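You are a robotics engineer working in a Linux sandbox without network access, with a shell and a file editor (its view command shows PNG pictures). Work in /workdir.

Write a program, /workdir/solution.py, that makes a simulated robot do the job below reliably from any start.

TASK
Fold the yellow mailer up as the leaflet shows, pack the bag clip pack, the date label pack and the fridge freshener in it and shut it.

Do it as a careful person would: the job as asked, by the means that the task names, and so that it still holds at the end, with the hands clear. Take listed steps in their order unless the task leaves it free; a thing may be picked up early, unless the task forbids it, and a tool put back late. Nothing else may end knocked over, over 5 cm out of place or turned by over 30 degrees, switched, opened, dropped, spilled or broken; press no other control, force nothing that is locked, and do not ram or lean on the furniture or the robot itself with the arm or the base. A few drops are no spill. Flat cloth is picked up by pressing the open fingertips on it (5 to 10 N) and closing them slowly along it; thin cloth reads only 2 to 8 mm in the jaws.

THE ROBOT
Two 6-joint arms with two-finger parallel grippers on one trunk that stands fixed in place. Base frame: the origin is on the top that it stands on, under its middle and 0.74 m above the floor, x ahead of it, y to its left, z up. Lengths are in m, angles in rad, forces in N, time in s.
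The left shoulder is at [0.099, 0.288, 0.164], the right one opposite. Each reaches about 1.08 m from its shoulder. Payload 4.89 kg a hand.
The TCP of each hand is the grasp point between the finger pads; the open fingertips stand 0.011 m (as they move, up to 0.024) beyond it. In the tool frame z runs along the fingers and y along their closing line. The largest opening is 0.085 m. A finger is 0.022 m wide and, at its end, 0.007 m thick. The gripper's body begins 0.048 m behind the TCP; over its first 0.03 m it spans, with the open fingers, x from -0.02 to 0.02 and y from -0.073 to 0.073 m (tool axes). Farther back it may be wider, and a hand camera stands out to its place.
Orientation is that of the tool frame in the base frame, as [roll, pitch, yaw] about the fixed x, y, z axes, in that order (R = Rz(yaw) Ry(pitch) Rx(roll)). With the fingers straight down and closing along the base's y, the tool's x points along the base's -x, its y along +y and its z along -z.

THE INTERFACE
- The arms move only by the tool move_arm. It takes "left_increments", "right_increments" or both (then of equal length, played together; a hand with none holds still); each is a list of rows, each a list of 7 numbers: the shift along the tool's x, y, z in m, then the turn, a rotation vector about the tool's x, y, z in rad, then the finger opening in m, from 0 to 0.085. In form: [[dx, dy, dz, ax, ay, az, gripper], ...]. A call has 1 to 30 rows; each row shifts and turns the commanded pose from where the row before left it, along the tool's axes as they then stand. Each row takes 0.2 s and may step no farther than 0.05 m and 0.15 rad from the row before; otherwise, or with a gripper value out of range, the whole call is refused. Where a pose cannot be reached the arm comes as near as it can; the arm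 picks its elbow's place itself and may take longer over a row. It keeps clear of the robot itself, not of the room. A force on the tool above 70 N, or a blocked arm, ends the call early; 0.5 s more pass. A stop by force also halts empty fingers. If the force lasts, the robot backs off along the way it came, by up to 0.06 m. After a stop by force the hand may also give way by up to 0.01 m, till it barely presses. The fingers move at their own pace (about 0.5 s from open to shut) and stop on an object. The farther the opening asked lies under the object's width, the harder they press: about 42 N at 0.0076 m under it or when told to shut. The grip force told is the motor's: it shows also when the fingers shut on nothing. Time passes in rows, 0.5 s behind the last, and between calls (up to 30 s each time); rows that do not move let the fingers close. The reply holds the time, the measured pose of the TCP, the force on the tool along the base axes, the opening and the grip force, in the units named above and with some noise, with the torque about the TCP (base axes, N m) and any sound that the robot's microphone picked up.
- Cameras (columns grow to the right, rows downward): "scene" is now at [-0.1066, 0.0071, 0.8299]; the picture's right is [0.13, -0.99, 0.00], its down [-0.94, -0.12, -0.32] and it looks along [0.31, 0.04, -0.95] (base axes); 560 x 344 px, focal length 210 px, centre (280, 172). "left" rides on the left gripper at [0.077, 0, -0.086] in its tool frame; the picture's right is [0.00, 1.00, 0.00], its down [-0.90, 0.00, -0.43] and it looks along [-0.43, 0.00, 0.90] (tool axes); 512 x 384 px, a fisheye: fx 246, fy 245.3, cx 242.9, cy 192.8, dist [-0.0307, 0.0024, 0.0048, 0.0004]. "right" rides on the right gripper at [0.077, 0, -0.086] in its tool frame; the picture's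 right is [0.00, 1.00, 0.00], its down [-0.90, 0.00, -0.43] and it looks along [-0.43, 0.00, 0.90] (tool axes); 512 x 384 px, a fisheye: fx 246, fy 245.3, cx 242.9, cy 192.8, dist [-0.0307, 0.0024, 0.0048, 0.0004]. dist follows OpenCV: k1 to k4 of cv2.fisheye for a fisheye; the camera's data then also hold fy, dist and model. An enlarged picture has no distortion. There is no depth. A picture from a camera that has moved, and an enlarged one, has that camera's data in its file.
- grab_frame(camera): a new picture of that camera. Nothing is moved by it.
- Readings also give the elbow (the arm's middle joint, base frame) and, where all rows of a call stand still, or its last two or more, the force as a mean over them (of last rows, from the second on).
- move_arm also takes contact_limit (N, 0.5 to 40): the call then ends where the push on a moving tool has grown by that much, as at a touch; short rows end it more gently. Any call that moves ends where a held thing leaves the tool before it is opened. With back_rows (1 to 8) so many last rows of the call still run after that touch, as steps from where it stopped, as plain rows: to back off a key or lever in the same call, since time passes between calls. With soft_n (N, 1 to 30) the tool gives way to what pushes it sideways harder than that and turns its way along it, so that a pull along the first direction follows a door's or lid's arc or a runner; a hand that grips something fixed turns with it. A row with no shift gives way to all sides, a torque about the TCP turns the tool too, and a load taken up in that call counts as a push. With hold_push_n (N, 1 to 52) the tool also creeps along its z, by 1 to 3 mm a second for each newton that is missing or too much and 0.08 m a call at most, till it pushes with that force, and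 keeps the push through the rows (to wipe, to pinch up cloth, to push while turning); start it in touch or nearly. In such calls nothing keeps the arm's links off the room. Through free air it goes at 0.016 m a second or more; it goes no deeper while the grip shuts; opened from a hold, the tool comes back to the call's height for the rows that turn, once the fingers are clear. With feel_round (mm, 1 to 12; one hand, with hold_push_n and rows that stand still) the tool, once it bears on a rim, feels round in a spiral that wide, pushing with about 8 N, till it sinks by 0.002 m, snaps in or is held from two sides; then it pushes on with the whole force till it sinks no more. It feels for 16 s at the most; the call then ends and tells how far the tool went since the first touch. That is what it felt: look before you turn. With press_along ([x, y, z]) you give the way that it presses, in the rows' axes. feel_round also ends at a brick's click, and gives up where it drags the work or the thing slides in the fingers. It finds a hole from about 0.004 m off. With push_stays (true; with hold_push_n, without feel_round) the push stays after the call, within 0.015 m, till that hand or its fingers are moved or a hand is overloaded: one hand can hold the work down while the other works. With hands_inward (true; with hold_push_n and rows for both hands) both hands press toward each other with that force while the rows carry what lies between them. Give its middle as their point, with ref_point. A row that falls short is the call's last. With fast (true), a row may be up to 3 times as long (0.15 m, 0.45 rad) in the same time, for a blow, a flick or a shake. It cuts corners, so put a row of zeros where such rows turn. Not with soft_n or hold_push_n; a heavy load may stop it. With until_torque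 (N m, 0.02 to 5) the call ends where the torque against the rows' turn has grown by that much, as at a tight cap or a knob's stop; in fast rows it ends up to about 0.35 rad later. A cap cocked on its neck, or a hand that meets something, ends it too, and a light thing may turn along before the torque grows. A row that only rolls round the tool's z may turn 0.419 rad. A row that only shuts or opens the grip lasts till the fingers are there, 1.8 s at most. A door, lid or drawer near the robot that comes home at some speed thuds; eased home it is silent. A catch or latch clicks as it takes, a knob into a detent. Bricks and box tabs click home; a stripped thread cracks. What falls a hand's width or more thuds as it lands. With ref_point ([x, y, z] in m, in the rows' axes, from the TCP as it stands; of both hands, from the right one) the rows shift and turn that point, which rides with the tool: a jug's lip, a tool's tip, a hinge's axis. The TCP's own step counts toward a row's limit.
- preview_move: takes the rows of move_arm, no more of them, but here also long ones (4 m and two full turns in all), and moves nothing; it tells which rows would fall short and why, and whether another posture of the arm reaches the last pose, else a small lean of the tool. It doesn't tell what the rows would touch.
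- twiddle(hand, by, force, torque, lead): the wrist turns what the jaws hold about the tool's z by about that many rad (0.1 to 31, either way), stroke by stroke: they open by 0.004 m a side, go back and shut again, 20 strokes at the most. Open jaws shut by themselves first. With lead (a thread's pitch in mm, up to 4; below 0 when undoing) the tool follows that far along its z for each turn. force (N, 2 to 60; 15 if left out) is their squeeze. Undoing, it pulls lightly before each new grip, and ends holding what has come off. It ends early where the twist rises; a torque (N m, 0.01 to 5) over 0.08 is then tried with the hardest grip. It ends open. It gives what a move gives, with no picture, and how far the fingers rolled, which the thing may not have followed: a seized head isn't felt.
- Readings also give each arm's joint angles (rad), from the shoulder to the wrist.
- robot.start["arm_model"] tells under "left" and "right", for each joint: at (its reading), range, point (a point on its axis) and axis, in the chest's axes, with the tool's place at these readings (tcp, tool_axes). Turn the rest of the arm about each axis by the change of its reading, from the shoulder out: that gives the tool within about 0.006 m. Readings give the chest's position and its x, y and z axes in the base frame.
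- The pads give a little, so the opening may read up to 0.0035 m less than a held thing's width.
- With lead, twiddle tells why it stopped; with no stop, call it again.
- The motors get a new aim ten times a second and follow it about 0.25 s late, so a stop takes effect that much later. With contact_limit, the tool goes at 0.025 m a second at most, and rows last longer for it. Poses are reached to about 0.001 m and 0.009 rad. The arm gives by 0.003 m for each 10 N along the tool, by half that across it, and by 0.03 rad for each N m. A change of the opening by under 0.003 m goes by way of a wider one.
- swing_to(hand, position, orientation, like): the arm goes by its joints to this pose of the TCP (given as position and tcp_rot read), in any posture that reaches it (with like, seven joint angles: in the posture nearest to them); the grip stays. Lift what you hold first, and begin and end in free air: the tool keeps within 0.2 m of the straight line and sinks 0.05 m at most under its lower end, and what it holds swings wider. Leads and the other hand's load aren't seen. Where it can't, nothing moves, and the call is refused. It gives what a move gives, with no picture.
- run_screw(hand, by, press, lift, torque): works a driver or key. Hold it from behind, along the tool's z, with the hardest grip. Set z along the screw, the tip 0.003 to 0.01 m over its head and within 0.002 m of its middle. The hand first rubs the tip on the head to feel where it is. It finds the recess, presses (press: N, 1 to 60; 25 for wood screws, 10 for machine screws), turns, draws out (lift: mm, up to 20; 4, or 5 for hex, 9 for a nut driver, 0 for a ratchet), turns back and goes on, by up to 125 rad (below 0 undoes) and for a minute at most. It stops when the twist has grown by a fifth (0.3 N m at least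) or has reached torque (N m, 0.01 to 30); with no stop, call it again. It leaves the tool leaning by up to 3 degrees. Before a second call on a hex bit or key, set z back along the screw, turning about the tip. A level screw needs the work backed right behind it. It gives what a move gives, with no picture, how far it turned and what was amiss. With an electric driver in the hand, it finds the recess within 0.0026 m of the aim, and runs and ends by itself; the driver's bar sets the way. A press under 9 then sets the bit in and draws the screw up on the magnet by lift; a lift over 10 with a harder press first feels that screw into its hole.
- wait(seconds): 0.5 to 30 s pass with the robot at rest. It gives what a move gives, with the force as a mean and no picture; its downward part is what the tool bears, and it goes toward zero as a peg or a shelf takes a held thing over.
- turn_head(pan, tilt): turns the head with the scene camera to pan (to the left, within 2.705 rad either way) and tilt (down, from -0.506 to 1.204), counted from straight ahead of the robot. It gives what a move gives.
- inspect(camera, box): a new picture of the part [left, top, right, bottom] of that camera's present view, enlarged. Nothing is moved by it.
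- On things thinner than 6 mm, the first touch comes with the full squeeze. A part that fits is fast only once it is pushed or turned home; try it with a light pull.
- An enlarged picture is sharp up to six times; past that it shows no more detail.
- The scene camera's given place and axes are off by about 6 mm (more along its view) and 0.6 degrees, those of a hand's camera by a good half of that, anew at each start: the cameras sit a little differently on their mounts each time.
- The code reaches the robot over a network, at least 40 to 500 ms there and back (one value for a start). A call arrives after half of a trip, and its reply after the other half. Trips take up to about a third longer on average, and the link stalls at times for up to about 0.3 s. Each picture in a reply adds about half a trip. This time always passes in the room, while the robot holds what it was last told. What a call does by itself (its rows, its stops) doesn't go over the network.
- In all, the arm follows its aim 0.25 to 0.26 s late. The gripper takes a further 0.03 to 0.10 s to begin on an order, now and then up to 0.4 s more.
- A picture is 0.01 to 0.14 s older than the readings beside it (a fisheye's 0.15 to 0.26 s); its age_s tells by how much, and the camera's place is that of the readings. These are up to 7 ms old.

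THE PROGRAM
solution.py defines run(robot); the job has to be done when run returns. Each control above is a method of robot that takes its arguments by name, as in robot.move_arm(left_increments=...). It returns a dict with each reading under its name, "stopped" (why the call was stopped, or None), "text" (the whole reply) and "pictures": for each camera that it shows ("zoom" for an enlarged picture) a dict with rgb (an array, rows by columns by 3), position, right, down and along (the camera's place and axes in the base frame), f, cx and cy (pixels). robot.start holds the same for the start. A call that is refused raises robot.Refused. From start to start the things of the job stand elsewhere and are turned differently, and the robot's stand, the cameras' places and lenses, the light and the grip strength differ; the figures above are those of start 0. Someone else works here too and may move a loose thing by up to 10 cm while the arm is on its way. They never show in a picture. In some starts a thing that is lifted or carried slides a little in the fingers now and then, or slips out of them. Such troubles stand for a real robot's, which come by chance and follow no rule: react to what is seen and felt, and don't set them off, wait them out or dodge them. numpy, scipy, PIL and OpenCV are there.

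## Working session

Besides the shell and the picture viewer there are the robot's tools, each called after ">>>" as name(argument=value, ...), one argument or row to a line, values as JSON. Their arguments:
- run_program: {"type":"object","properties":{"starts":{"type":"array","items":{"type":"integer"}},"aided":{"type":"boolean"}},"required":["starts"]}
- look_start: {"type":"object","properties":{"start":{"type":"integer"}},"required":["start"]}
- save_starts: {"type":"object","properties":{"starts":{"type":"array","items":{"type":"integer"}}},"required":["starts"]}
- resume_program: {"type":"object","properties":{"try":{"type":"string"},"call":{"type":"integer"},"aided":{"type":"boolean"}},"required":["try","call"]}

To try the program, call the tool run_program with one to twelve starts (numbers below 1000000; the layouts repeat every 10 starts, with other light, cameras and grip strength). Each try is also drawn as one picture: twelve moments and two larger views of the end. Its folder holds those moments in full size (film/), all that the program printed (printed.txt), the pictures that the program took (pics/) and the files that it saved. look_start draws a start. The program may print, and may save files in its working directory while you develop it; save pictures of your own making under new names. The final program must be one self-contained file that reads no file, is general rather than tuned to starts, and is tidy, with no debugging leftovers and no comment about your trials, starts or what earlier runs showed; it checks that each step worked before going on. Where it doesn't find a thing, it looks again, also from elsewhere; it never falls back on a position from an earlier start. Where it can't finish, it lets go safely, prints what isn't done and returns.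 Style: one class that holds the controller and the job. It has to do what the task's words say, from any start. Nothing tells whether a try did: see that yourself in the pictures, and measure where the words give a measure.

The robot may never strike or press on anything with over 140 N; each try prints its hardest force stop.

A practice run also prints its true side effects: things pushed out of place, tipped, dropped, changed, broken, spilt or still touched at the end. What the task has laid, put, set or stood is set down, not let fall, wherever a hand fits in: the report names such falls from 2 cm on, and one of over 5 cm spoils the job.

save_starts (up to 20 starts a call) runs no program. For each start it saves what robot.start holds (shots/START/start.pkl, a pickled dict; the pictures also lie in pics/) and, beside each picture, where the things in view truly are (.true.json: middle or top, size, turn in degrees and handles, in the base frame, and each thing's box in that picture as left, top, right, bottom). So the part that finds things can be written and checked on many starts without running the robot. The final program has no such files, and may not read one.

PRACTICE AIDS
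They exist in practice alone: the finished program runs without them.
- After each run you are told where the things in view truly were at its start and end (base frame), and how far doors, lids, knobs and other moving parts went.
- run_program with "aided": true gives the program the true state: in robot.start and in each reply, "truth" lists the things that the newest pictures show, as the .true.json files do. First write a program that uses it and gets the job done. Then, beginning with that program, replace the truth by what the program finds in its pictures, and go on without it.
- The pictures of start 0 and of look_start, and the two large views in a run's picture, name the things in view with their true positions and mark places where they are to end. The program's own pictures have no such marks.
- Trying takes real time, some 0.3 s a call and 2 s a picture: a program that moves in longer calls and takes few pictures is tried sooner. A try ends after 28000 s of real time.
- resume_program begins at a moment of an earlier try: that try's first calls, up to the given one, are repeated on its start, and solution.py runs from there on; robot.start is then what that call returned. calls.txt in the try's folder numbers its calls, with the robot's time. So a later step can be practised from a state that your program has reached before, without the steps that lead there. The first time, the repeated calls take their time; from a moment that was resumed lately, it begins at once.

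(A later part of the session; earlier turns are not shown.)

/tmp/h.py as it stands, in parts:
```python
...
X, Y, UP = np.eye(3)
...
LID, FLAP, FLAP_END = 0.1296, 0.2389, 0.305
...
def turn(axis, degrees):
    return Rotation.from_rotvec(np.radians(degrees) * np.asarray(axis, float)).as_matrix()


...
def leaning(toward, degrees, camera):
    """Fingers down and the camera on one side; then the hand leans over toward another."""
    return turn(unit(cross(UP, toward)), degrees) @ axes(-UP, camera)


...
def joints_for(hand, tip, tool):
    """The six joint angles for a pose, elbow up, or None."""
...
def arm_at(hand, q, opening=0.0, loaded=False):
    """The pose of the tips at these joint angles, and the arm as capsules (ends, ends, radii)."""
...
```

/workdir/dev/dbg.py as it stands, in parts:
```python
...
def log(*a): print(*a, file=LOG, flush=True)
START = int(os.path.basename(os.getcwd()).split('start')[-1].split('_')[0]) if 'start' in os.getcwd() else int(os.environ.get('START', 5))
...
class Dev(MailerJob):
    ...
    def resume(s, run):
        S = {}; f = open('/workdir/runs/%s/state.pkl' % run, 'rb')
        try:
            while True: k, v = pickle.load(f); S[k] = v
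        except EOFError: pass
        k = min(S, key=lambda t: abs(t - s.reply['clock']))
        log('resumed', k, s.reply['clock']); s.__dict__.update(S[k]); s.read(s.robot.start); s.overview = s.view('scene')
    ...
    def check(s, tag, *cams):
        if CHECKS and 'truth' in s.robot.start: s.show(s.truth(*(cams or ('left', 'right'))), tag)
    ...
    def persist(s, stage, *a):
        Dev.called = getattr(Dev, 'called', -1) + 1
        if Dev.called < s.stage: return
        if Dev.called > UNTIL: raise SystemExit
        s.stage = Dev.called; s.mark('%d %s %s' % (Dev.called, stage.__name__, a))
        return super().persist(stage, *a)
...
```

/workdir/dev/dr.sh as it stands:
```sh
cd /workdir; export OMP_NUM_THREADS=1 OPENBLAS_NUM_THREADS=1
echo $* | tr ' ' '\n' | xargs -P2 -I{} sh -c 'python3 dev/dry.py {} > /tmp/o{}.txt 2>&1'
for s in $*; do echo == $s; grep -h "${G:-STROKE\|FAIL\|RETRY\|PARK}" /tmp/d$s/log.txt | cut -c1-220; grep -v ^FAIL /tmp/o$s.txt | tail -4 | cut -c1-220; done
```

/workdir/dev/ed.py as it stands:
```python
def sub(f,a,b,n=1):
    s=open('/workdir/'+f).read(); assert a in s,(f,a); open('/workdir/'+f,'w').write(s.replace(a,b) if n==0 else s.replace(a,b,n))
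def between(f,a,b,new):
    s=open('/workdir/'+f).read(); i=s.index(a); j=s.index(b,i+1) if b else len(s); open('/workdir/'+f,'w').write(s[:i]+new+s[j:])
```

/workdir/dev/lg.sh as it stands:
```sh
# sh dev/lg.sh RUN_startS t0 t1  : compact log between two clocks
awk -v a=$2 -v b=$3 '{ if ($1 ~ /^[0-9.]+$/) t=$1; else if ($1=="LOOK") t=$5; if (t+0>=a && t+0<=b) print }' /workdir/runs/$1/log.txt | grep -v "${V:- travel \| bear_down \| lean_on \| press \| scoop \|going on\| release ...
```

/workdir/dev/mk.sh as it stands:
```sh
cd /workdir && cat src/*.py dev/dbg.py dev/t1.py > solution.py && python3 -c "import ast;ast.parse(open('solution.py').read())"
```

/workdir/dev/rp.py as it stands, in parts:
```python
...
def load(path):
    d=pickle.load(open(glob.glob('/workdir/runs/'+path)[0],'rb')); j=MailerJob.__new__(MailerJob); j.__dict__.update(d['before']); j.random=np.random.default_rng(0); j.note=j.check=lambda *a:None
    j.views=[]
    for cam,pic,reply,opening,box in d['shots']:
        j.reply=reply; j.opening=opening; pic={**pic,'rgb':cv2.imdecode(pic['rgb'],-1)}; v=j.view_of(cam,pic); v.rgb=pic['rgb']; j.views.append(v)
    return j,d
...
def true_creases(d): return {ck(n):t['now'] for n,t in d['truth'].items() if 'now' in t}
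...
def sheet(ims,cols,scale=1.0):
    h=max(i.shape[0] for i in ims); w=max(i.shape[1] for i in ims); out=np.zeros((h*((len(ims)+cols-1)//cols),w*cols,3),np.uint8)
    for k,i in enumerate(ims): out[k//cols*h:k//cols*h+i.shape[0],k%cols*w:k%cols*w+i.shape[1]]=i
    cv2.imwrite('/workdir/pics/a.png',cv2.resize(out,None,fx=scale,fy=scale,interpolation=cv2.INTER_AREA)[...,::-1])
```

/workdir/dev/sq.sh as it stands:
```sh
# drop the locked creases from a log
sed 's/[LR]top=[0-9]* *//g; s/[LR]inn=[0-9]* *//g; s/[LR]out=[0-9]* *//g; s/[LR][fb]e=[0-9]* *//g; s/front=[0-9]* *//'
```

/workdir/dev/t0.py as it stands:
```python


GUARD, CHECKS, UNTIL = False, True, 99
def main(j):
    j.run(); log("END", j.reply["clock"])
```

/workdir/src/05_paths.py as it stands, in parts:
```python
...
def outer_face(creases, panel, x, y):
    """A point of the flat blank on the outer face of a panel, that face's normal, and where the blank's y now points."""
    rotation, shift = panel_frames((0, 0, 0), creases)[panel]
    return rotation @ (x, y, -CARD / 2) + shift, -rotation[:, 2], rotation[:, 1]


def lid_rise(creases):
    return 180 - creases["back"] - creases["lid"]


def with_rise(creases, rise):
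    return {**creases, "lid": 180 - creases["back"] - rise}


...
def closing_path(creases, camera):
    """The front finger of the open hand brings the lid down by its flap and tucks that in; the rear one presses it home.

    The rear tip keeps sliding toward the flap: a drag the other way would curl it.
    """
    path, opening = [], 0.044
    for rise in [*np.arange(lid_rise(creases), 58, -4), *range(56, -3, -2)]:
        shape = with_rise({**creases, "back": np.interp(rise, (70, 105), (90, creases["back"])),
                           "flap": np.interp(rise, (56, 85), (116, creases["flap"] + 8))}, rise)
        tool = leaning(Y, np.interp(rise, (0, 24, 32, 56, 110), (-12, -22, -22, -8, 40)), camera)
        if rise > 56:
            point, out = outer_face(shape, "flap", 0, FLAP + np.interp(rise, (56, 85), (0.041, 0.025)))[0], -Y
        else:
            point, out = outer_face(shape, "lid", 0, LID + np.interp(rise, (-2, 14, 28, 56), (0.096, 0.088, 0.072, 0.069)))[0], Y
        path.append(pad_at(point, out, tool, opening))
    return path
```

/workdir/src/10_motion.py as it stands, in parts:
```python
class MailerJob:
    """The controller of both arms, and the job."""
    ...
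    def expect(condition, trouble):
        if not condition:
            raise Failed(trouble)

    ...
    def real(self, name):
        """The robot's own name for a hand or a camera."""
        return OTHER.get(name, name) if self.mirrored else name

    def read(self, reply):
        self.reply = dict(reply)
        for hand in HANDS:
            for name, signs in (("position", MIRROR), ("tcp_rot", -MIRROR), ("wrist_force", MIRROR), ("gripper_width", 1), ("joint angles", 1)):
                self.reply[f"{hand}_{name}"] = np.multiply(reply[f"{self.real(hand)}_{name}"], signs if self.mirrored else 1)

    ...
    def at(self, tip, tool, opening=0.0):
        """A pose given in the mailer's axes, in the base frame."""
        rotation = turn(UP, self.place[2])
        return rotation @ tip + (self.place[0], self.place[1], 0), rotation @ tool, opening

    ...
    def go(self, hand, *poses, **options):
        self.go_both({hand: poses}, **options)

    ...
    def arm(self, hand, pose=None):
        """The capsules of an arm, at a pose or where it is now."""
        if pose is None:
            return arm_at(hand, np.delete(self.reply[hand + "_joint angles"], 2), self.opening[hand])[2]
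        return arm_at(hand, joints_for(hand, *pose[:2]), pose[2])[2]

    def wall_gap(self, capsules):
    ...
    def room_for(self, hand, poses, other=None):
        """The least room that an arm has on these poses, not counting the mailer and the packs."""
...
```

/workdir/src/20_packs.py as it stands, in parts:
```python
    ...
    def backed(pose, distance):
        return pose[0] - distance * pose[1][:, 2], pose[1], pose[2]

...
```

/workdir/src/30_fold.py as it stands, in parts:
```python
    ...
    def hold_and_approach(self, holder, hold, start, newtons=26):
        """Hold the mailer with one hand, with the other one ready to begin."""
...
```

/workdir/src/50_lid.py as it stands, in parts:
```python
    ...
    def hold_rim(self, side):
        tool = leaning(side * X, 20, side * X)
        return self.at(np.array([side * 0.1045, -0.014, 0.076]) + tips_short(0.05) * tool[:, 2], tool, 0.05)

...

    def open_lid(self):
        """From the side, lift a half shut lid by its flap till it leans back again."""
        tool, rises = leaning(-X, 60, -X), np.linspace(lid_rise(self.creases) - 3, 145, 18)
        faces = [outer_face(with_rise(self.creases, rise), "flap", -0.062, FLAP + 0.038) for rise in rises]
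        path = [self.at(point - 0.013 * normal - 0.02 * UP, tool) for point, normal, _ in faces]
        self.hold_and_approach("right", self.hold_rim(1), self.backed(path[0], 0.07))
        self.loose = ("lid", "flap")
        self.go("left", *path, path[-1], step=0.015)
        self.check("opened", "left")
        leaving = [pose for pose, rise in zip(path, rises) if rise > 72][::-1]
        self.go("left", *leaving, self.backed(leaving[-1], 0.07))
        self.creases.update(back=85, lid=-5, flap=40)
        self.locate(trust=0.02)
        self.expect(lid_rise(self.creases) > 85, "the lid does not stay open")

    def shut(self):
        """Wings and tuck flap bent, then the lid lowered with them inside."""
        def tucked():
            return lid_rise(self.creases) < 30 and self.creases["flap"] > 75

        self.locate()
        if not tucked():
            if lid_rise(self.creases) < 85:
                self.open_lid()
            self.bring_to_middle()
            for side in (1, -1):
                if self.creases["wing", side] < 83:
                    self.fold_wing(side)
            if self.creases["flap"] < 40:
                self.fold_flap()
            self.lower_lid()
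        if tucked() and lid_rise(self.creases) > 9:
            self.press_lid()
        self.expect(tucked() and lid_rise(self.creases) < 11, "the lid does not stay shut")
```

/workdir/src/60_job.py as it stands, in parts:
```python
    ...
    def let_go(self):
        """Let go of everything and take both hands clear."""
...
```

>>> resume_program(
  try="069_start28",
  call=528,
  aided=true,
)

```text
start 28: the program ran to its end; ended at 954 s after 39 calls; force stops 0; side effects: kit box lid is still touched; kit box right roll is still touched; picture: runs/073_start28/film.png
truly, at the start (base frame, m): yellow mailer middle [0.179, -0.065, 0.002], turned -111.0 degrees; bag clip pack middle [0.041, 0.141, 0.009], turned -61.0 degrees; yellow mailer inside top [0.183, -0.067, 0.003], turned -111.0 degrees; date label pack middle [0.154, 0.31, 0.008], turned -151.0 degrees; fridge freshener middle [0.196, -0.426, 0.009], turned 176.0 degrees; yellow mailer tuck flap middle [0.433, -0.165, 0.002], turned to -0.0 degrees (shut 90.0, open 0.0); yellow mailer right lid wing middle [0.307, -0.244, 0.002], turned to 0.0 degrees (shut 90.0, open 0.0); mailer leaflet middle [0.444, -0.553, 0.133], turned -101.0 degrees; yellow mailer lid middle [0.351, -0.133, 0.002], turned to -0.0 degrees (shut 90.0, open 0.0); yellow mailer left lid wing middle [0.394, -0.022, 0.002], turned to 0.0 degrees (shut 90.0, open 0.0); yellow mailer left back ear middle [0.31, 0.018, 0.002], turned to 0.0 degrees (shut 90.0, open 0.0); yellow mailer right back ear middle [0.219, -0.215, 0.002], turned to 0.0 degrees (shut 90.0, open 0.0); yellow mailer back wall middle [0.266, -0.099, 0.002], turned to -0.0 degrees (shut 90.0, open 0.0); yellow mailer left inner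 wall middle [0.259, 0.138, 0.002], turned to 0.0 degrees (shut 90.0, open 0.0); yellow mailer left wall top middle [0.245, 0.102, 0.002], turned to 0.0 degrees (shut 90.0, open 0.0); yellow mailer left outer wall middle [0.23, 0.065, 0.002], turned to -0.0 degrees (shut 90.0, open 0.0)
truly, at the end (base frame, m): yellow mailer middle [0.233, 0.0, 0.002], turned -91.0 degrees; bag clip pack middle [0.239, 0.0, 0.045], turned 89.0 degrees; date label pack middle [0.245, 0.003, 0.011], turned -1.0 degrees; fridge freshener middle [0.239, -0.001, 0.027], turned 179.0 degrees; yellow mailer right wall top middle [0.232, -0.1, 0.075], turned to 76.9 degrees (shut 90.0, open 0.0); yellow mailer right lid wing middle [0.233, -0.093, 0.047], turned to 89.3 degrees (shut 90.0, open 0.0); yellow mailer tuck flap middle [0.179, 0.0, 0.04], turned to 90.1 degrees (shut 90.0, open 0.0); yellow mailer front wall middle [0.176, 0.0, 0.038], turned to 89.2 degrees (shut 90.0, open 0.0); yellow mailer right inner wall middle [0.232, -0.096, 0.04], turned to 102.4 degrees (shut 90.0, open 0.0); yellow mailer right outer wall middle [0.232, -0.103, 0.038], turned to 90.3 degrees (shut 90.0, open 0.0); yellow mailer lid middle [0.233, 0.0, 0.074], turned to 89.6 degrees (shut 90.0, open 0.0); yellow mailer left front ear middle [0.203, 0.1, 0.037], turned to 89.5 degrees (shut 90.0, open 0.0); yellow mailer left wall top middle [0.234, 0.1, 0.075], turned to 80.3 degrees (shut 90.0, open 0.0); yellow mailer left lid wing middle [0.235, 0.092, 0.047], turned to 89.4 degrees (shut 90.0, open 0.0); yellow mailer left inner wall middle [0.234, 0.096, 0.04], turned to 99.1 degrees (shut 90.0, open 0.0); yellow mailer back wall middle [0.289, -0.001, 0.038], turned to 91.0 degrees (shut 90.0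, open 0.0)
truly, parts that move: yellow mailer tuck flap turns from 90 (shut) to 0 (open) degrees: -0 at the start, -0 to 117 on the way, 90.1 at the end; yellow mailer right lid wing turns from 90 (shut) to 0 (open) degrees: 0 at the start, 0 to 90.3 on the way, 89.3 at the end; yellow mailer lid turns from 90 (shut) to 0 (open) degrees: -0 at the start, -14.3 to 89.6 on the way, 89.6 at the end; yellow mailer left lid wing turns from 90 (shut) to 0 (open) degrees: 0 at the start, 0 to 89.4 on the way, 89.4 at the end; yellow mailer left back ear turns from 90 (shut) to 0 (open) degrees: 0 at the start, 0 to 0 on the way, 0 at the end; yellow mailer right back ear turns from 90 (shut) to 0 (open) degrees: 0 at the start, 0 to 90 on the way, 90 at the end; yellow mailer back wall turns from 90 (shut) to 0 (open) degrees: -0 at the start, -0 to 91.1 on the way, 91 at the end; yellow mailer left inner wall turns from 90 (shut) to 0 (open) degrees: 0 at the start, 0 to 99.1 on the way, 99.1 at the end
```

```bash
cd /workdir && W=170 sh dev/lg.sh 073_start28 0 9999 | sh dev/sq.sh
```

```text
resumed 919.4 919.4
LK1 locate 919.4 pics 3 share 0.73 err [0.6 1.1 0.1] Rtop-4 Ltop-3
 M[1 -1 2.]/-91.0/t0 flap=52 Rwin=87 back=83 lid=-14 Lwin=89 
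933.5 main l [0 22 177] e [-0 -0.6 1.4] F [0 1 1] w44.2 H[2 -2 26] 
 nominal 66 rise 74 flap 70 front 90 tip [-35 184.]
936.1 main l [0 -4 140] e [0.5 -1 -0.1] F [-1 -2 4] w44.3 H[1 -1 25] 
 nominal 58 rise 55 flap 102 front 90 tip [-49 116.]
937.5 main l [0 -3 127] e [0.4 -0.7 -0.6] F [0 -3 4] w44.3 H[2 -2 25] 
 nominal 56 rise 52 flap 117 front 90 tip [-37 100.]
939.4 main l [0 -10 120] e [-0 0.3 -0.5] F [-1 0 3] w45.7/3N H[1 -1 25] 
 nominal 48 rise 48 flap 114 front 90 tip [-41 96.]
941.2 main l [0 -17 113] e [-0.1 0.6 -0.1] F [0 1 3] w45.7/4N H[2 -1 25] 
 nominal 40 rise 41 flap 112 front 90 tip [-47 85.]
942.6 main l [0 -20 108] e [-0.3 0.4 -0.7] F [0 0 3] w45.7/4N H[2 -1 24] 
 nominal 36 rise 38 flap 111 front 90 tip [-48 78.]
944.1 main l [0 -22 104] e [-0.2 1.2 -0.2] F [0 0 3] w45.7/4N H[2 -2 25] 
 nominal 32 rise 34 flap 110 front 90 tip [-50 71.]
945.5 main l [0 -26 99] e [-0.1 0.4 -0.5] F [-3 1 3] w45.7/4N H[2 -1 24] 
 nominal 28 rise 30 flap 108 front 90 tip [-53 64.]
949.9 main l [0 -38 95] e [0.2 1.3 1 ] F [0 3 2] w44.8/2N H[2 -2 21] 
949.9 main l [0 -38 95] e [0.2 1.3 1 ] F [0 3 2] w44.8/2N H[2 -2 21] 
 nominal 20 rise 23 flap 106 front 90 tip [-53 51.]
953.1 main l [0 -60 68] e [0.3 0.8 1.3] F [-1 0 2] w44.2 H[1 -2 21] 
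 nominal -2 rise -1 flap 90 front 89 tip [-53 7.]
```

```bash
cd /workdir && sed -i 's/(0.096, 0.088, 0.072, 0.069)/(0.096, 0.088, 0.07, 0.066)/; s/np.interp(rise, (56, 85), (116, /np.interp(rise, (56, 85), (119, /' src/05_paths.py && cat > dev/t1.py <<'EOF'


GUARD, CHECKS, UNTIL = False, True, 99
def main(j):
    j.resume({28: '069_start28', 18: '065_start18'}.get(START, '066_start%d' % START))
    if START == 28: j.loose = ('lid', 'flap')
    MailerJob.persist(j, j.shut); j.let_go(); log('END', j.reply['clock'])
EOF
sh dev/mk.sh; sed -n '543p' runs/069_start28/calls.txt
```

```text
543 952.4 s move_arm
```

>>> resume_program(
  try="069_start28",
  call=543,
  aided=true,
)

```text
start 28: the program ran to its end; ended at 954 s after 4 calls; force stops 0; side effects: none; picture: runs/074_start28/film.png
truly, at the start (base frame, m): yellow mailer middle [0.179, -0.065, 0.002], turned -111.0 degrees; bag clip pack middle [0.041, 0.141, 0.009], turned -61.0 degrees; yellow mailer inside top [0.183, -0.067, 0.003], turned -111.0 degrees; date label pack middle [0.154, 0.31, 0.008], turned -151.0 degrees; fridge freshener middle [0.196, -0.426, 0.009], turned 176.0 degrees; yellow mailer tuck flap middle [0.433, -0.165, 0.002], turned to -0.0 degrees (shut 90.0, open 0.0); yellow mailer right lid wing middle [0.307, -0.244, 0.002], turned to 0.0 degrees (shut 90.0, open 0.0); mailer leaflet middle [0.444, -0.553, 0.133], turned -101.0 degrees; yellow mailer lid middle [0.351, -0.133, 0.002], turned to -0.0 degrees (shut 90.0, open 0.0); yellow mailer left lid wing middle [0.394, -0.022, 0.002], turned to 0.0 degrees (shut 90.0, open 0.0); yellow mailer left back ear middle [0.31, 0.018, 0.002], turned to 0.0 degrees (shut 90.0, open 0.0); yellow mailer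 right back ear middle [0.219, -0.215, 0.002], turned to 0.0 degrees (shut 90.0, open 0.0); yellow mailer back wall middle [0.266, -0.099, 0.002], turned to -0.0 degrees (shut 90.0, open 0.0); yellow mailer left inner wall middle [0.259, 0.138, 0.002], turned to 0.0 degrees (shut 90.0, open 0.0); yellow mailer left wall top middle [0.245, 0.102, 0.002], turned to 0.0 degrees (shut 90.0, open 0.0); yellow mailer left outer wall middle [0.23, 0.065, 0.002], turned to -0.0 degrees (shut 90.0, open 0.0)
truly, at the end (base frame, m): yellow mailer middle [0.229, 0.003, 0.002], turned -88.0 degrees; bag clip pack middle [0.236, 0.004, 0.045], turned 92.0 degrees; date label pack middle [0.241, 0.006, 0.011], turned 2.0 degrees; fridge freshener middle [0.236, 0.003, 0.028], turned -179.0 degrees; yellow mailer tuck flap middle [0.188, 0.001, 0.16], turned to 58.2 degrees (shut 90.0, open 0.0); yellow mailer lid middle [0.253, 0.004, 0.119], turned to 35.9 degrees (shut 90.0, open 0.0); yellow mailer right lid wing middle [0.235, -0.09, 0.102], turned to 88.1 degrees (shut 90.0, open 0.0); yellow mailer right wall top middle [0.233, -0.097, 0.075], turned to 76.6 degrees (shut 90.0, open 0.0); yellow mailer left lid wing middle [0.228, 0.095, 0.102], turned to 89.3 degrees (shut 90.0, open 0.0); yellow mailer right inner wall middle [0.233, -0.093, 0.04], turned to 102.7 degrees (shut 90.0, open 0.0); yellow mailer right outer wall middle [0.233, -0.101, 0.038], turned to 89.8 degrees (shut 90.0, open 0.0); yellow mailer right front ear middle [0.197, -0.099, 0.04], turned to 89.5 degrees (shut 90.0, open 0.0); yellow mailer left wall top middle [0.225, 0.103, 0.075], turned to 79.9 degrees (shut 90.0, open 0.0); yellow mailer front wall middle [0.168, 0.001, 0.038], turned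 to 82.9 degrees (shut 90.0, open 0.0); yellow mailer back wall middle [0.285, 0.005, 0.038], turned to 90.3 degrees (shut 90.0, open 0.0); yellow mailer left inner wall middle [0.225, 0.099, 0.04], turned to 99.4 degrees (shut 90.0, open 0.0)
truly, parts that move: yellow mailer tuck flap turns from 90 (shut) to 0 (open) degrees: -0 at the start, -0 to 103.4 on the way, 58.2 at the end; yellow mailer right lid wing turns from 90 (shut) to 0 (open) degrees: 0 at the start, 0 to 89.1 on the way, 88.1 at the end; yellow mailer lid turns from 90 (shut) to 0 (open) degrees: -0 at the start, -14.3 to 65.5 on the way, 35.9 at the end; yellow mailer left lid wing turns from 90 (shut) to 0 (open) degrees: 0 at the start, 0 to 89.4 on the way, 89.3 at the end; yellow mailer left back ear turns from 90 (shut) to 0 (open) degrees: 0 at the start, 0 to 0 on the way, 0 at the end; yellow mailer right back ear turns from 90 (shut) to 0 (open) degrees: 0 at the start, 0 to 90 on the way, 89.5 at the end; yellow mailer back wall turns from 90 (shut) to 0 (open) degrees: -0 at the start, -0 to 90.8 on the way, 90.3 at the end; yellow mailer left inner wall turns from 90 (shut) to 0 (open) degrees: 0 at the start, 0 to 99.4 on the way, 99.4 at the end
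FAIL TypeError("'NoneType' object is not subscriptable")
```

```bash
cd /workdir && W=170 sh dev/lg.sh 074_start28 0 9999 | sh dev/sq.sh
```

```text
resumed 952.4 952.4
LK1 locate 952.4 pics 3 share 0.70 lid~0.3 flap~0.5 err [0.9 1.3 0.4] Rtop-4 Rfe-6
 M[1 -1 2.]/-88.0/t0 flap=58 lid=36 Rwin=88 Lwin=89 back=90 
FAIL TypeError("NoneType object is not subscriptable") [(main, 2259), (persist, 2054), (shut, 2028), (open_lid, 2010), (hold_and_approach, 1514), (approach, 920), (gap, 9
```

```bash
cd /workdir && cat > dev/f18.py <<'EOF'
exec(open('dev/rp.py').read())
j,d=load('074_start28/looks/001*'); j.__dict__.update(d['after'])
for px in (0.235,0.21):
  j.place=np.array([px,0,-90.])
  for lean in (30,35,40,45):
    for cam,cn in ((-X,'-X'),(-Y,'-Y'),(Y,'Y')):
        tool=leaning(-X,lean,cam); rises=np.linspace(45,145,18)
        faces=[outer_face(with_rise(j.creases,r),'flap',-0.069,FLAP+0.04) for r in rises]
        path=[j.at(p-0.013*n-0.03*UP,tool) for p,n,_ in faces]; path=[j.backed(path[0],0.05)]+path
        print(px,lean,cn,round(j.room_for('left',path,j.arm('right',j.hold_rim(1))),3),end=' | ')
    print()
EOF
python3 dev/f18.py
```

```text
0.235 30 -X -0.019 | 0.235 30 -Y -0.019 | 0.235 30 Y -0.019 | 
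0.235 35 -X -0.044 | 0.235 35 -Y -0.044 | 0.235 35 Y -0.044 | 
0.235 40 -X -0.064 | 0.235 40 -Y -0.064 | 0.235 40 Y -0.064 | 
0.235 45 -X -0.076 | 0.235 45 -Y -0.076 | 0.235 45 Y -1.0 | 
0.21 30 -X -0.037 | 0.21 30 -Y -0.037 | 0.21 30 Y -0.037 | 
0.21 35 -X -0.069 | 0.21 35 -Y -0.069 | 0.21 35 Y -0.069 | 
0.21 40 -X -0.092 | 0.21 40 -Y -0.092 | 0.21 40 Y -0.092 | 
0.21 45 -X -0.1 | 0.21 45 -Y -0.1 | 0.21 45 Y -1.0 | 
```

```bash
cd /workdir && cat > dev/e1.py <<'EOF'
exec(open('dev/ed.py').read())
between('src/50_lid.py', '    def open_lid', '        self.creases.update(back=85', '''    def open_lid(self):
        """Push a half shut lid open again by the edge of its flap."""
        tool, start, path = leaning(Y, 5, -X), lid_rise(self.creases), []
        for rise in np.linspace(start, 135, 18):
            shape = with_rise({**self.creases, "flap": np.interp(rise, (start, 135), (self.creases["flap"], 100))}, rise)
            path.append(self.at(outer_face(shape, "flap", 0, FLAP_END)[0] - 0.014 * Y + 0.022 * tool[:, 2], tool))
        first = (path[0][0] - 0.01 * turn(UP, self.place[2]) @ Y, *path[0][1:])
        self.hold_and_approach("right", self.hold_rim(1), self.backed(first, 0.06))
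        self.loose = ("lid", "flap")
        self.go("left", first, *path, path[-1], step=0.015)
        self.check("opened", "left")
        self.go("left", *path[-2:3:-1], self.backed(path[4], 0.09))
''')
sub('src/50_lid.py', 'self.creases.update(back=85, lid=-5, flap=40)', 'self.creases.update(back=85, lid=5, flap=58)')
sub('src/50_lid.py', 'self.expect(lid_rise(self.creases) > 85, "the lid does not stay open")', 'self.expect(lid_rise(self.creases) > 75, "the lid does not stay open")')
sub('src/50_lid.py', 'if lid_rise(self.creases) < 85:', 'if lid_rise(self.creases) < 75:')
sub('src/05_paths.py', '''    path, opening = [], 0.044
    for rise in [*np.arange(lid_rise(creases), 58, -4)''', '''    path, opening, start = [], 0.044, lid_rise(creases)
    for rise in [*np.arange(start, 58, -3)''')
sub('src/05_paths.py', 'np.interp(rise, (56, 85), (119, creases', 'np.interp(rise, (56, min(start, 85)), (119, creases')
sub('src/10_motion.py', '''        return arm_at(hand, joints_for(hand, *pose[:2]), pose[2])[2]
''', '''        q = joints_for(hand, *pose[:2])
        self.expect(q is not None, f"the {self.real(hand)} hand cannot reach its place")
        return arm_at(hand, q, pose[2])[2]
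''')
EOF
python3 dev/e1.py; cat > dev/f18.py <<'EOF'
exec(open('dev/rp.py').read())
j,d=load('074_start28/looks/001*'); j.__dict__.update(d['after'])
for px in (0.235,0.21):
  j.place=np.array([px,0,-90.])
  for lean in (0,5,15):
        tool=leaning(Y,lean,-X); path=[]
        for rise in np.linspace(40,135,18):
            shape = with_rise({**j.creases, "flap": np.interp(rise, (40, 135), (45, 100))}, rise)
            path.append(j.at(outer_face(shape, "flap", 0, FLAP_END)[0] - 0.024 * Y + 0.022 * tool[:, 2], tool))
        print(px,lean,round(j.room_for('left',path,j.arm('right',j.hold_rim(1))),3),end=' | ')
  print(round(j.room_for('left',[j.at(*p) for p in closing_path({**j.creases,'back':83,'lid':-14},-X)],j.arm('right',j.hold_rim(1))),3))
EOF
python3 dev/f18.py; sh dev/mk.sh
```

```text
0.235 0 0.032 | 0.235 5 0.031 | 0.235 15 0.03 | 0.02
0.21 0 0.008 | 0.21 5 0.008 | 0.21 15 0.006 | 0.001
```

>>> resume_program(
  try="069_start28",
  call=543,
  aided=true,
)

```text
start 28: the program ran to its end; ended at 1009 s after 32 calls; force stops 0; side effects: none; picture: runs/075_start28/film.png
truly, at the start (base frame, m): yellow mailer middle [0.179, -0.065, 0.002], turned -111.0 degrees; bag clip pack middle [0.041, 0.141, 0.009], turned -61.0 degrees; yellow mailer inside top [0.183, -0.067, 0.003], turned -111.0 degrees; date label pack middle [0.154, 0.31, 0.008], turned -151.0 degrees; fridge freshener middle [0.196, -0.426, 0.009], turned 176.0 degrees; yellow mailer tuck flap middle [0.433, -0.165, 0.002], turned to -0.0 degrees (shut 90.0, open 0.0); yellow mailer right lid wing middle [0.307, -0.244, 0.002], turned to 0.0 degrees (shut 90.0, open 0.0); mailer leaflet middle [0.444, -0.553, 0.133], turned -101.0 degrees; yellow mailer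 lid middle [0.351, -0.133, 0.002], turned to -0.0 degrees (shut 90.0, open 0.0); yellow mailer left lid wing middle [0.394, -0.022, 0.002], turned to 0.0 degrees (shut 90.0, open 0.0); yellow mailer left back ear middle [0.31, 0.018, 0.002], turned to 0.0 degrees (shut 90.0, open 0.0); yellow mailer right back ear middle [0.219, -0.215, 0.002], turned to 0.0 degrees (shut 90.0, open 0.0); yellow mailer back wall middle [0.266, -0.099, 0.002], turned to -0.0 degrees (shut 90.0, open 0.0); yellow mailer left inner wall middle [0.259, 0.138, 0.002], turned to 0.0 degrees (shut 90.0, open 0.0); yellow mailer left wall top middle [0.245, 0.102, 0.002], turned to 0.0 degrees (shut 90.0, open 0.0); yellow mailer left outer wall middle [0.23, 0.065, 0.002], turned to -0.0 degrees (shut 90.0, open 0.0)
truly, at the end (base frame, m): yellow mailer middle [0.231, 0.005, 0.002], turned -88.0 degrees; mailer leaflet middle [0.444, -0.553, 0.133], turned -101.0 degrees
truly, parts that move: yellow mailer tuck flap turns from 90 (shut) to 0 (open) degrees: -0 at the start, -0 to 97.3 on the way, 85.1 at the end; yellow mailer right lid wing turns from 90 (shut) to 0 (open) degrees: 0 at the start, 0 to 92.6 on the way, 89.2 at the end; yellow mailer lid turns from 90 (shut) to 0 (open) degrees: -0 at the start, -29 to 93.9 on the way, 93.8 at the end; yellow mailer left lid wing turns from 90 (shut) to 0 (open) degrees: 0 at the start, 0 to 89.3 on the way, 89.2 at the end; yellow mailer left back ear turns from 90 (shut) to 0 (open) degrees: 0 at the start, 0 to 0 on the way, 0 at the end; yellow mailer right back ear turns from 90 (shut) to 0 (open) degrees: 0 at the start, 0 to 90 on the way, 89.5 at the end; yellow mailer back wall turns from 90 (shut) to 0 (open) degrees: -0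 at the start, -0 to 90.5 on the way, 87.1 at the end; yellow mailer left inner wall turns from 90 (shut) to 0 (open) degrees: 0 at the start, 0 to 99.5 on the way, 99.5 at the end
```

```bash
cd /workdir && W=170 sh dev/lg.sh 075_start28 0 9999 | sh dev/sq.sh
```

```text
resumed 952.4 952.4
LK1 locate 952.4 pics 3 share 0.68 lid~0.3 flap~0.6 err [1 1.4 0.4] Rtop-4 Rfe-6
 M[1 -1 2.]/-88.0/t0 flap=58 lid=36 Rwin=88 Lwin=89 back=90 
LK2 confirm 958.4 pics 3 share 0.72 err [1 1.4 0.4] Rtop-4 Rfe-6 lid-15
967.3 open_lid l [2 62 169] e [1.6 0.1 0.3] F [-1 -1 2] w0.2 H[1 -2 25] 
 TRUTH opened M[-1 0 2.]/-88.0/t0 flap=85 lid=-29 Rwin=87 Lwin=89 back=83 
971.3 open_lid l [0 -51 253] e [0.2 0.4 -0.2] F [0 0 0] w0.2 H[1 -2 26] 
LK3 locate 971.3 pics 3 share 0.69 lid~0.8 flap~0.6 err [0.4 1.3 0.3] Rtop-4 Rfe-6 Lwin-3
 M[1 -0 2.]/-88.0/t0 Rwin=87 flap=59 back=83 lid=-2 Lwin=89 
990.2 lower_lid l [0 -60 66] e [-0.2 0.5 0.1] F [-1 0 2] w44.9 H[1 -1 25] 
990.2 lower_lid l [0 -60 66] e [-0.2 0.5 0.1] F [-1 0 2] w44.9 H[1 -1 25] 
 TRUTH closing M[1 1 2.]/-88.0/t0 flap=85 Rwin=89 lid=94 
995.4 lower_lid l [-1 -60 166] e [-0.6 0.5 -0.6] F [1 0 0] w44.4 H[1 -1 24] 
LK4 locate 998.0 pics 3 share 0.72 lid~0.5 flap~0.5 err [-0.2 1.4 0.5] Rtop-4 lid-8 Rfe-6 Lwin-3
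 M[1 0 2.]/-88.0/t0 lid=94 flap=85 Rwin=89 Lwin=89 back=87
END 1008.5
```

```bash
cd /workdir && head -12 runs/075_start28/log.txt | cut -c1-120; python3 -c "
exec(open('dev/rp.py').read())
j,d=load('075_start28/looks/002*'); sheet([cv2.resize(v.rgb,(512,384)) for v in j.views],3,.9); print(true_creases(d))"
```

```text
resumed 952.4 952.4
  LOOK 1 locate clock 952.4 pics 3 cpu 2 share 0.68 lid~0.3 flap~0.6 err [1.  1.4 0.4] Rtop-4 Rfe-6
  TRUTH locate M[ 1. -1.  2.]/-88.0/t0 flap=58 lid=36 Rwin=88 Rtop=77 Lwin=89 Rinn=103 Rout=90 Rfe=90 Ltop=80 front=83 b
956.8 travel l [  0 -97 197] e [ 0.1 -0.3  0.1] F [0 0 0] w0.2  
958.4 travel r [103 -14 102] e [-0.5  0.2 -1. ] F [0 0 2] w50.4  
  LOOK 2 confirm clock 958.4 pics 3 cpu 0 share 0.72 err [1.  1.4 0.4] Rtop-4 Rfe-6 lid-15
961.0 press r [102 -14  72] e [-1.4 -0.   5.7] F [ 1  0 17] w51.6/3N  
961.9 bear_down r [102 -13  71] e [-1.3  0.5  8.1] F [ 1 -3 26] w53.0/7N  
967.3 open_lid l [  2  62 169] e [1.6 0.1 0.3] F [-1 -1  2] w0.2 H[ 1 -2 25] 
  TRUTH opened M[-1.  0.  2.]/-88.0/t0 Rtop=77 flap=85 Rinn=103 Rout=90 Rfe=90 lid=-29 Rwin=87 Lwin=89 front=83 back=83 
971.3 open_lid l [  0 -51 253] e [ 0.2  0.4 -0.2] F [0 0 0] w0.2 H[ 1 -2 26] 
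  LOOK 3 locate clock 971.3 pics 3 cpu 2 share 0.69 lid~0.8 flap~0.6 err [0.4 1.3 0.3] Rtop-4 Rfe-6 Lwin-3
{('wing', 1): 88.5, ('top', 1): 76.6, ('inner', 1): 102.7, ('outer', 1): 89.8, ('front ear', 1): 89.5, 'flap': 57.7, 'lid': 49.9, 'front': 82.9, 'back': 90.3, ('wing', -1): 89.3, ('top', -1): 79.9, ('front ear', -1): 89.9, ('inner', -1): 99.5, ('outer', -1): 89.7}
```

View /workdir/pics/a.png

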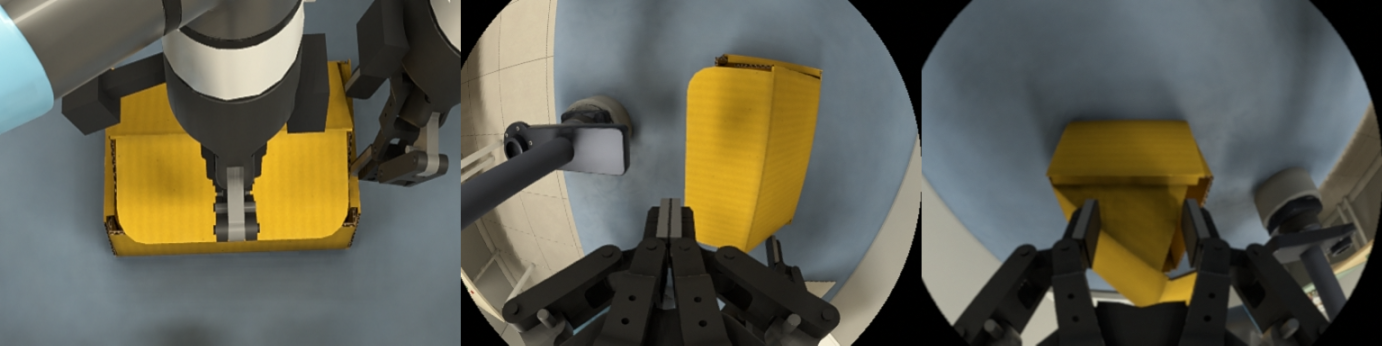

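```bash
cd /workdir && sed -i 's/np.array(\[side \* 0.1045, -0.014, 0.076\])/np.array([side * 0.1075, -0.014, 0.075])/' src/50_lid.py && grep -n "0.1075" src/50_lid.py && cp dev/t0.py dev/t1.py && sh dev/mk.sh && G="FAIL\|RETRY\|NOWAY" timeout 500 sh dev/dr.sh 2 7
```

```text
49:        return self.at(np.array([side * 0.1075, -0.014, 0.075]) + tips_short(0.05) * tool[:, 2], tool, 0.05)
== 2
  tight 644.0 ['send', 'draw_back'] (np.float64(-0.014), 'self', 'left')
  tight 647.0 ['send', 'draw_back'] (np.float64(-0.005), 'self', 'left')
The mailer is folded, packed and shut.
clock 853.0 calls 381 cpu 33.0 [  0.235   0.    -90.   ] {}
== 7
  tight 828.2 ['send', 'lower_lid'] (np.float64(-0.002), 'mast', 'left')
  tight 833.6 ['send', 'lower_lid'] (np.float64(0.001), 'mast', 'left')
The mailer is folded, packed and shut.
clock 849.8 calls 378 cpu 16.9 [  0.205   0.    -90.   ] {}
```

```bash
cd /workdir && sed -i 's/(-12, -22, -22, -8, 40)/(-12, -19, -19, -8, 40)/' src/05_paths.py && sh dev/mk.sh && cat src/20_packs.py | sed -n '1,271p'
```

```text
    # ---- Taking up and setting down a pack ----

    @staticmethod
    def grasp_pose(name, place, style, base=0.0):
        """The hand round a pack that lies at this place and height. style: camera's end, lean along and across."""
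        end, along, across = style
        tool = turn(UP, place[2]) @ turn(X, across) @ leaning(X, along, end * X)
        width = PACKS[name][1]
        low = 0.003 + PAD[0] * abs(np.sin(np.radians(along))) + width / 2 * abs(np.sin(np.radians(across)))
        return np.array([place[0], place[1], base + low]) + tips_short(width) * tool[:, 2], tool, width + 0.022

    @staticmethod
    def backed(pose, distance):
        return pose[0] - distance * pose[1][:, 2], pose[1], pose[2]

    def rest_poses(self, hand):
        """Where a hand can wait; the first is the usual one."""
        side = 1 if hand == "left" else -1
        spots = ((0.36, 0.40, 0.38), (0.20, 0.78, 0.45), (-0.05, 0.80, 0.45), (0.35, 0.05, 0.42), (0.10, 0.10, 0.42))
        return [(np.array([x, side * y, z]), axes(-UP, unit((0.06 - x, side * (0.42 - y), 0))), self.opening[hand])
                for x, y, z in spots]

    def room_at(self, hand, poses):
        """The room on these poses with the other hand waiting at the best place, and that place."""
        best = (-1.0, None)
        for wait in self.rest_poses(OTHER[hand]):
            room = self.room_for(hand, poses, self.arm(OTHER[hand], wait))
            if room > best[0]:
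                best = (room, wait)
            if room > 0.012:
                break
        return best

    def grasp_room(self, hand, name, place, style):
        pose = self.grasp_pose(name, place, style)
        others = [pack_points(*pack) for pack in self.packs.items() if pack[0] != name]
        room, wait = self.room_at(hand, [pose, self.backed(pose, 0.06)])
        if others and room > -1:
            room = min(room, point_gap(self.arm(hand, pose), np.concatenate(others)))
        return room, wait

    def holds(self, hand, name):
        return abs(self.reply[hand + "_gripper_width"] + 0.001 - PACKS[name][1]) < 0.005

    def take(self, hand, name, style):
        """Pick a pack up from the table. Returns whether the hand has it."""
        place = self.packs[name]
        self.make_way(hand, self.grasp_room(hand, name, place, style)[1])
        self.travel(hand, self.backed(self.grasp_pose(name, place, style), 0.06))
        if not self.look_at_pack(hand, name) or np.abs((self.packs[name] - place) / (0.02, 0.02, 20)).max() > 1:
            return False
        pose = self.grasp_pose(name, self.packs[name], style)
        self.go(hand, self.backed(pose, 0.035), self.backed(pose, 0.024), step=0.02)
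        if self.move({hand: [pose]}, contact_limit=8) and self.measured(hand)[0][2] > pose[0][2] + 0.005:
            self.go(hand, self.backed(pose, 0.06))
            return False
        self.go(hand, self.shifted(hand, 0, PACKS[name][1] - 0.008))
        if self.holds(hand, name):
            self.carried = hand
            self.move({hand: [self.shifted(hand, 0.045 * UP)]}, step=0.015)
        if self.holds(hand, name):
            self.taken = (name, self.packs.pop(name), pose)
            return True
        self.carried = None
        self.go(hand, self.shifted(hand, 0, pose[2]))
        self.go(hand, self.backed(pose, 0.06))
        return False

    def set_down(self, hand, name, pose, spread=0.022, rise=0.05):
        """Lower the pack in the hand till it lies at this pose, let go and draw back."""
        tip, tool, squeeze = pose[0], pose[1], self.opening[hand]
        self.move({hand: [(tip + 0.022 * UP, tool, squeeze)] * 2}, step=0.012)
        if self.holds(hand, name):
            self.move({hand: [(tip - 0.008 * UP, tool, squeeze)]}, step=0.003, contact_limit=4)
        done = self.holds(hand, name) and abs(self.measured(hand)[0][2] - tip[2]) < 0.0075
        self.carried = None
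        self.go(hand, self.shifted(hand, 0, PACKS[name][1] + spread))
        self.move({hand: [self.shifted(hand, rise * UP)]}, step=0.02)
        return done

    def put_back(self, hand):
        name, place, pose = self.taken
        if self.carry(hand, name, pose[0] + 0.045 * UP, pose[1]) and self.set_down(hand, name, pose):
            self.packs[name] = place

    def detour(self, hand, spot):
        """How awkward a spot is for a hand: across the middle, or where it found no way before."""
        across = spot[1] if hand == "right" else -spot[1]
        return max(0, 3.5 * across + 0.2) + 0.4 * sum(own == hand and np.linalg.norm((tip - spot)[:2]) < 0.1 for own, tip in self.dead_ends)

    def grasps(self, name, place, leans=(0,), least=0.008):
        """Each (hand, style) that can take a pack at this place, the roomiest and most upright first."""
        if nearest(pack_points(name, place), BASES) < 0.145:
            return []
        found = []
        for hand in [hand for hand in HANDS if self.detour(hand, place) < 1]:
            for style in [(end, along, 0) for end in (1, -1) for along in leans]:
                room = self.grasp_room(hand, name, place, style)[0]
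                if room > least:
                    worth = min(room, 0.025) - 0.0003 * abs(style[1]) - 0.03 * self.detour(hand, place)
                    found.append((worth, hand, style))
        return [grasp[1:] for grasp in sorted(found, reverse=True)]

    def free_spots(self, name):
        """Spots on the table that are clear of the other packs and the fixed things, the nearest first."""
        near, far, right, left = self.table
        taken = np.concatenate([pack_points(*pack) for pack in self.packs.items() if pack[0] != name] + [self.room])
        spots = [np.array([x, y, 0]) for x in np.arange(near + 0.06, far - 0.06, 0.025) for y in np.arange(right + 0.08, left - 0.08, 0.025)]
        spots = [spot for spot in spots if nearest(spot[None], taken) > 0.10 and np.hypot(max(0, spot[0]), spot[1]) > 0.125
                 and nearest(spot[None], BASES) > 0.19]
        return sorted(spots, key=lambda spot: np.linalg.norm(spot[:2] - self.packs[name][:2]))

    def parking(self, name, keep_free):
        """A hand, a grasp and a place for putting a pack aside, or None."""
        spots = [spot for spot in self.free_spots(name) if nearest(spot[None], keep_free) > 0.08]
        for hand, style in self.grasps(name, self.packs[name], (0, 15, -15, 30, -30)):
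            waiting = self.arm(OTHER[hand], self.grasp_room(hand, name, self.packs[name], style)[1])
            for spot in sorted(spots, key=lambda spot: np.linalg.norm((spot - self.packs[name])[:2]) + 0.3 * self.detour(hand, spot)):
                for goal in [spot + (0, 0, angle) for angle in range(0, 360, 45)]:
                    if all(self.room_for(hand, [self.grasp_pose(name, goal, way, height)], waiting) > 0.015
                           for way in (style, (style[0], 0, 0)) for height in (0, 0.05)):
                        return hand, style, goal
        return None

    def drag_pack(self, name, keep_free):
        """With a fingertip on it, slide a pack that no hand gets round to a spot where one does."""
        place, height = self.packs[name], PACKS[name][2]
        points = pack_points(name, place)
        lying = np.concatenate([pack_points(*pack) for pack in self.packs.items() if pack[0] != name]
                               + [self.obstacles(lowest=0.0, packs=False)])

        def cost(spot):
            way = np.concatenate([points + (spot - place) * (share, share, 0) for share in np.linspace(0.15, 1, 10)])
            blocked = nearest(way, lying) < 0.009 or nearest(way, BASES) < min(0.1, nearest(points, BASES)) or nearest(way, MAST[0][:1]) < 0.06
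            return np.linalg.norm((spot - place)[:2]) + blocked + 0.15 * (nearest(way[-len(points):], keep_free) < 0.03)

        for spot in sorted(self.free_spots(name)[:120], key=cost):
            goal = np.array([spot[0], spot[1], place[2]])
            if np.linalg.norm((goal - place)[:2]) < 0.03 or not self.grasps(name, goal, least=0.015):
                continue
            for lean in (8, 22, 40):
                options = []
                for hand in [min(HANDS, key=lambda hand: self.detour(hand, place))]:
                    for toward in range(0, 360, 45):
                        for camera in (toward + 90, toward - 90, toward + 180):
                            tool = leaning(heading(toward), lean, heading(camera))
                            top = height + sum(half * abs(tool[2, i]) for i, half in enumerate(PAD))
                            poses = [(np.array([at[0], at[1], top + rise]), tool, 0.0) for at, rise in ((place, 0.04), (place, 0), (goal, 0), (goal, 0.04))]
                            options.append((*self.room_at(hand, poses), hand, poses))
                room, wait, hand, poses = max(options, key=lambda option: option[0])
                if room > 0.012:
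                    self.make_way(hand, wait)
                    self.travel(hand, poses[0])
                    if self.look_at_pack(hand, name) and np.linalg.norm((self.packs[name] - place)[:2]) < 0.02:
                        self.press(hand, (poses[1][0] + (self.packs[name] - place) * (1, 1, 0), *poses[1][1:]), 9)
                        self.move({hand: [self.shifted(hand, (goal - self.packs[name]) * (1, 1, 0))] * 2}, step=0.012)
                        self.release(hand, 0.05)
                        self.packs[name] = goal
                        if self.look_at_pack(hand, name):
                            return
                    self.find_packs()
                    return
        raise Failed(f"no hand can get at the {name}")

    def put_aside(self, keep_free):
        """Move the packs that lie where the blank has to go."""
        for _ in range(10):
            if len(self.packs) + len(self.packed) < len(PACKS):
                self.find_packs()
            in_the_way = [name for name, place in self.packs.items() if nearest(pack_points(name, place), keep_free) < 0.015]
            if not in_the_way:
                return
            plans = [(name, self.parking(name, keep_free)) for name in in_the_way]
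            name, plan = min(plans, key=lambda each: each[1] is None)
            if plan is None:
                self.drag_pack(name, keep_free)
                continue
            hand, style, goal = plan
            if self.take(hand, name, style):
                pose = self.grasp_pose(name, goal, style)
                if self.carry(hand, name, pose[0] + 0.045 * UP, pose[1]) and self.set_down(hand, name, pose):
                    self.packs[name] = goal
                    continue
            self.find_packs()
        raise Failed("the packs could not be put out of the blank's way")

    def carry(self, hand, name, tip, tool):
        """Take the pack in the hand to a pose. Returns whether the hand still has it."""
        try:
            self.travel(hand, (tip, tool, self.opening[hand]))
        except Failed:
            if self.holds(hand, name):
                raise
        if not self.holds(hand, name):
            self.carried = None
        return bool(self.carried)

    # ---- Sliding the flat blank ----

    def blank_route(self):
        """A way for the blank to the place for its first folds that keeps clear of the fixed things."""
        ways = []
        for laps in (-360, 0, 360):
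            goal = FOR_WALLS + (0, 0, laps)
            for middle in (None, (0.21, 0.06), (0.21, -0.02), (0.21, 0.12)):
                between = [] if middle is None else [np.array([*middle, self.place[2]]), np.array([*middle, goal[2]])]
                route = route_between(self.place, *between, goal)
                swept = np.concatenate([placed(FLAT_POINTS, place) for place in route[1::2]])
                low = self.room[self.room[:, 2] < 0.03]
                cost = len(route) + 3000 * max(0, 0.03 - nearest(low, swept) if len(low) else 0)
                cost += 15 * sum(nearest(pack_points(*pack), swept) < 0.015 for pack in self.packs.items())
                ways.append((cost, route))
        return min(ways, key=lambda way: way[0])[1]

    def stroke(self, route):
        """The poses of both hands, far apart on the blank, that take it as far as possible along its route."""
        near, far = self.table[:2]
        spots = [np.array([side * x, y, 0]) for side in (1, -1) for x, y in
                 ((0.218, 0), (0.14, 0), (0.124, -0.088), (0.124, 0.088), (0.122, 0.19), (0.06, -0.093), (0.05, 0.272),
                  (0.06, 0.093), (0.06, 0))]
        marks = [*range(0, len(route) - 1, 3), len(route) - 1]
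        reaches = {hand: [] for hand in HANDS}
        for hand in HANDS:
            away = self.arm(OTHER[hand], self.rest_poses(OTHER[hand])[2])
            for spot, tool in [(spot, leaning(heading(side), lean, -X)) for spot in spots for lean, side in ((25, 15), (22, 50), (22, -20))]:
                path, arms = [(placed(spot, place) + np.abs(tool[2, :2]) @ PAD * UP, tool, 0.0) for place in route], []
                for pose in [path[index] for index in marks]:
                    if not near + 0.02 < pose[0][0] < far - 0.02 or self.room_for(hand, [pose], away) < 0.008:
                        break
                    arms.append(self.arm(hand, pose))
                reaches[hand].append((path, arms))
        best = (0, None)
        for (left, left_arms), (right, right_arms) in [(a, b) for a in reaches["left"] for b in reaches["right"]]:
            apart, count = min(0.34, np.linalg.norm(left[0][0] - right[0][0])), 0
            if apart < 0.19 or left[0][0][1] < right[0][0][1] - 0.05:
                continue
            for index, one, two in zip(marks, left_arms, right_arms):
                if (capsule_gaps(one, two) - OTHER_MARGIN).min() < 0.015:
                    break
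                count = index + 1
            worth = (count + 3) * apart ** 2 - 0.01 * (left[0][0][2] + right[0][0][2]) / PAD[0]
            if count > 1 and worth > best[0]:
                best = (worth, {"left": left[:count], "right": right[:count]})
        if best[1] is None:
            raise Failed("the hands find no hold on the blank to slide it")
        return best[1]

    def slide_blank(self):
        """With a fingertip of each hand pressed on it, slide and turn the blank to the place for its first folds."""
        for _ in range(14):
            off = self.place - FOR_WALLS
            if np.hypot(*off[:2]) < 0.008 and abs((off[2] + 180) % 360 - 180) < 3:
                return
            route = self.blank_route()
            self.put_aside(np.concatenate([WORK_AREA] + [placed(FLAT_POINTS, place) for place in (*route[::2], FOR_WALLS)]))
            paths = self.stroke(route[:20])

            def level(pose, height):
                return pose[0] + height * UP, pose[1], 0.0

            self.approach({hand: level(paths[hand][0], 0.035) for hand in HANDS})
            self.confirm()
            self.go_both({hand: [level(paths[hand][0], z) for z in (0.015, 0.006, 0.002, -0.001, -0.003)] for hand in HANDS})
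            depth = {hand: -0.003 - np.clip((16 - self.force(hand)[2]) / STIFFNESS, -0.002, 0.004) for hand in HANDS}
            self.move({hand: [level(pose, depth[hand]) for pose in paths[hand][:1] + paths[hand] + paths[hand][-1:]] for hand in HANDS})
            behind = sum(np.linalg.norm([pose[0] - self.measured(hand)[0] for pose in paths[hand]], axis=1) for hand in HANDS)
            self.place = route[np.argmin(behind)].copy()
            self.go_both({hand: [self.shifted(hand, 0.01 * UP), self.shifted(hand, 0.06 * UP)] for hand in HANDS})
            self.locate()
        raise Failed("the blank could not be slid to where both hands reach it")
```

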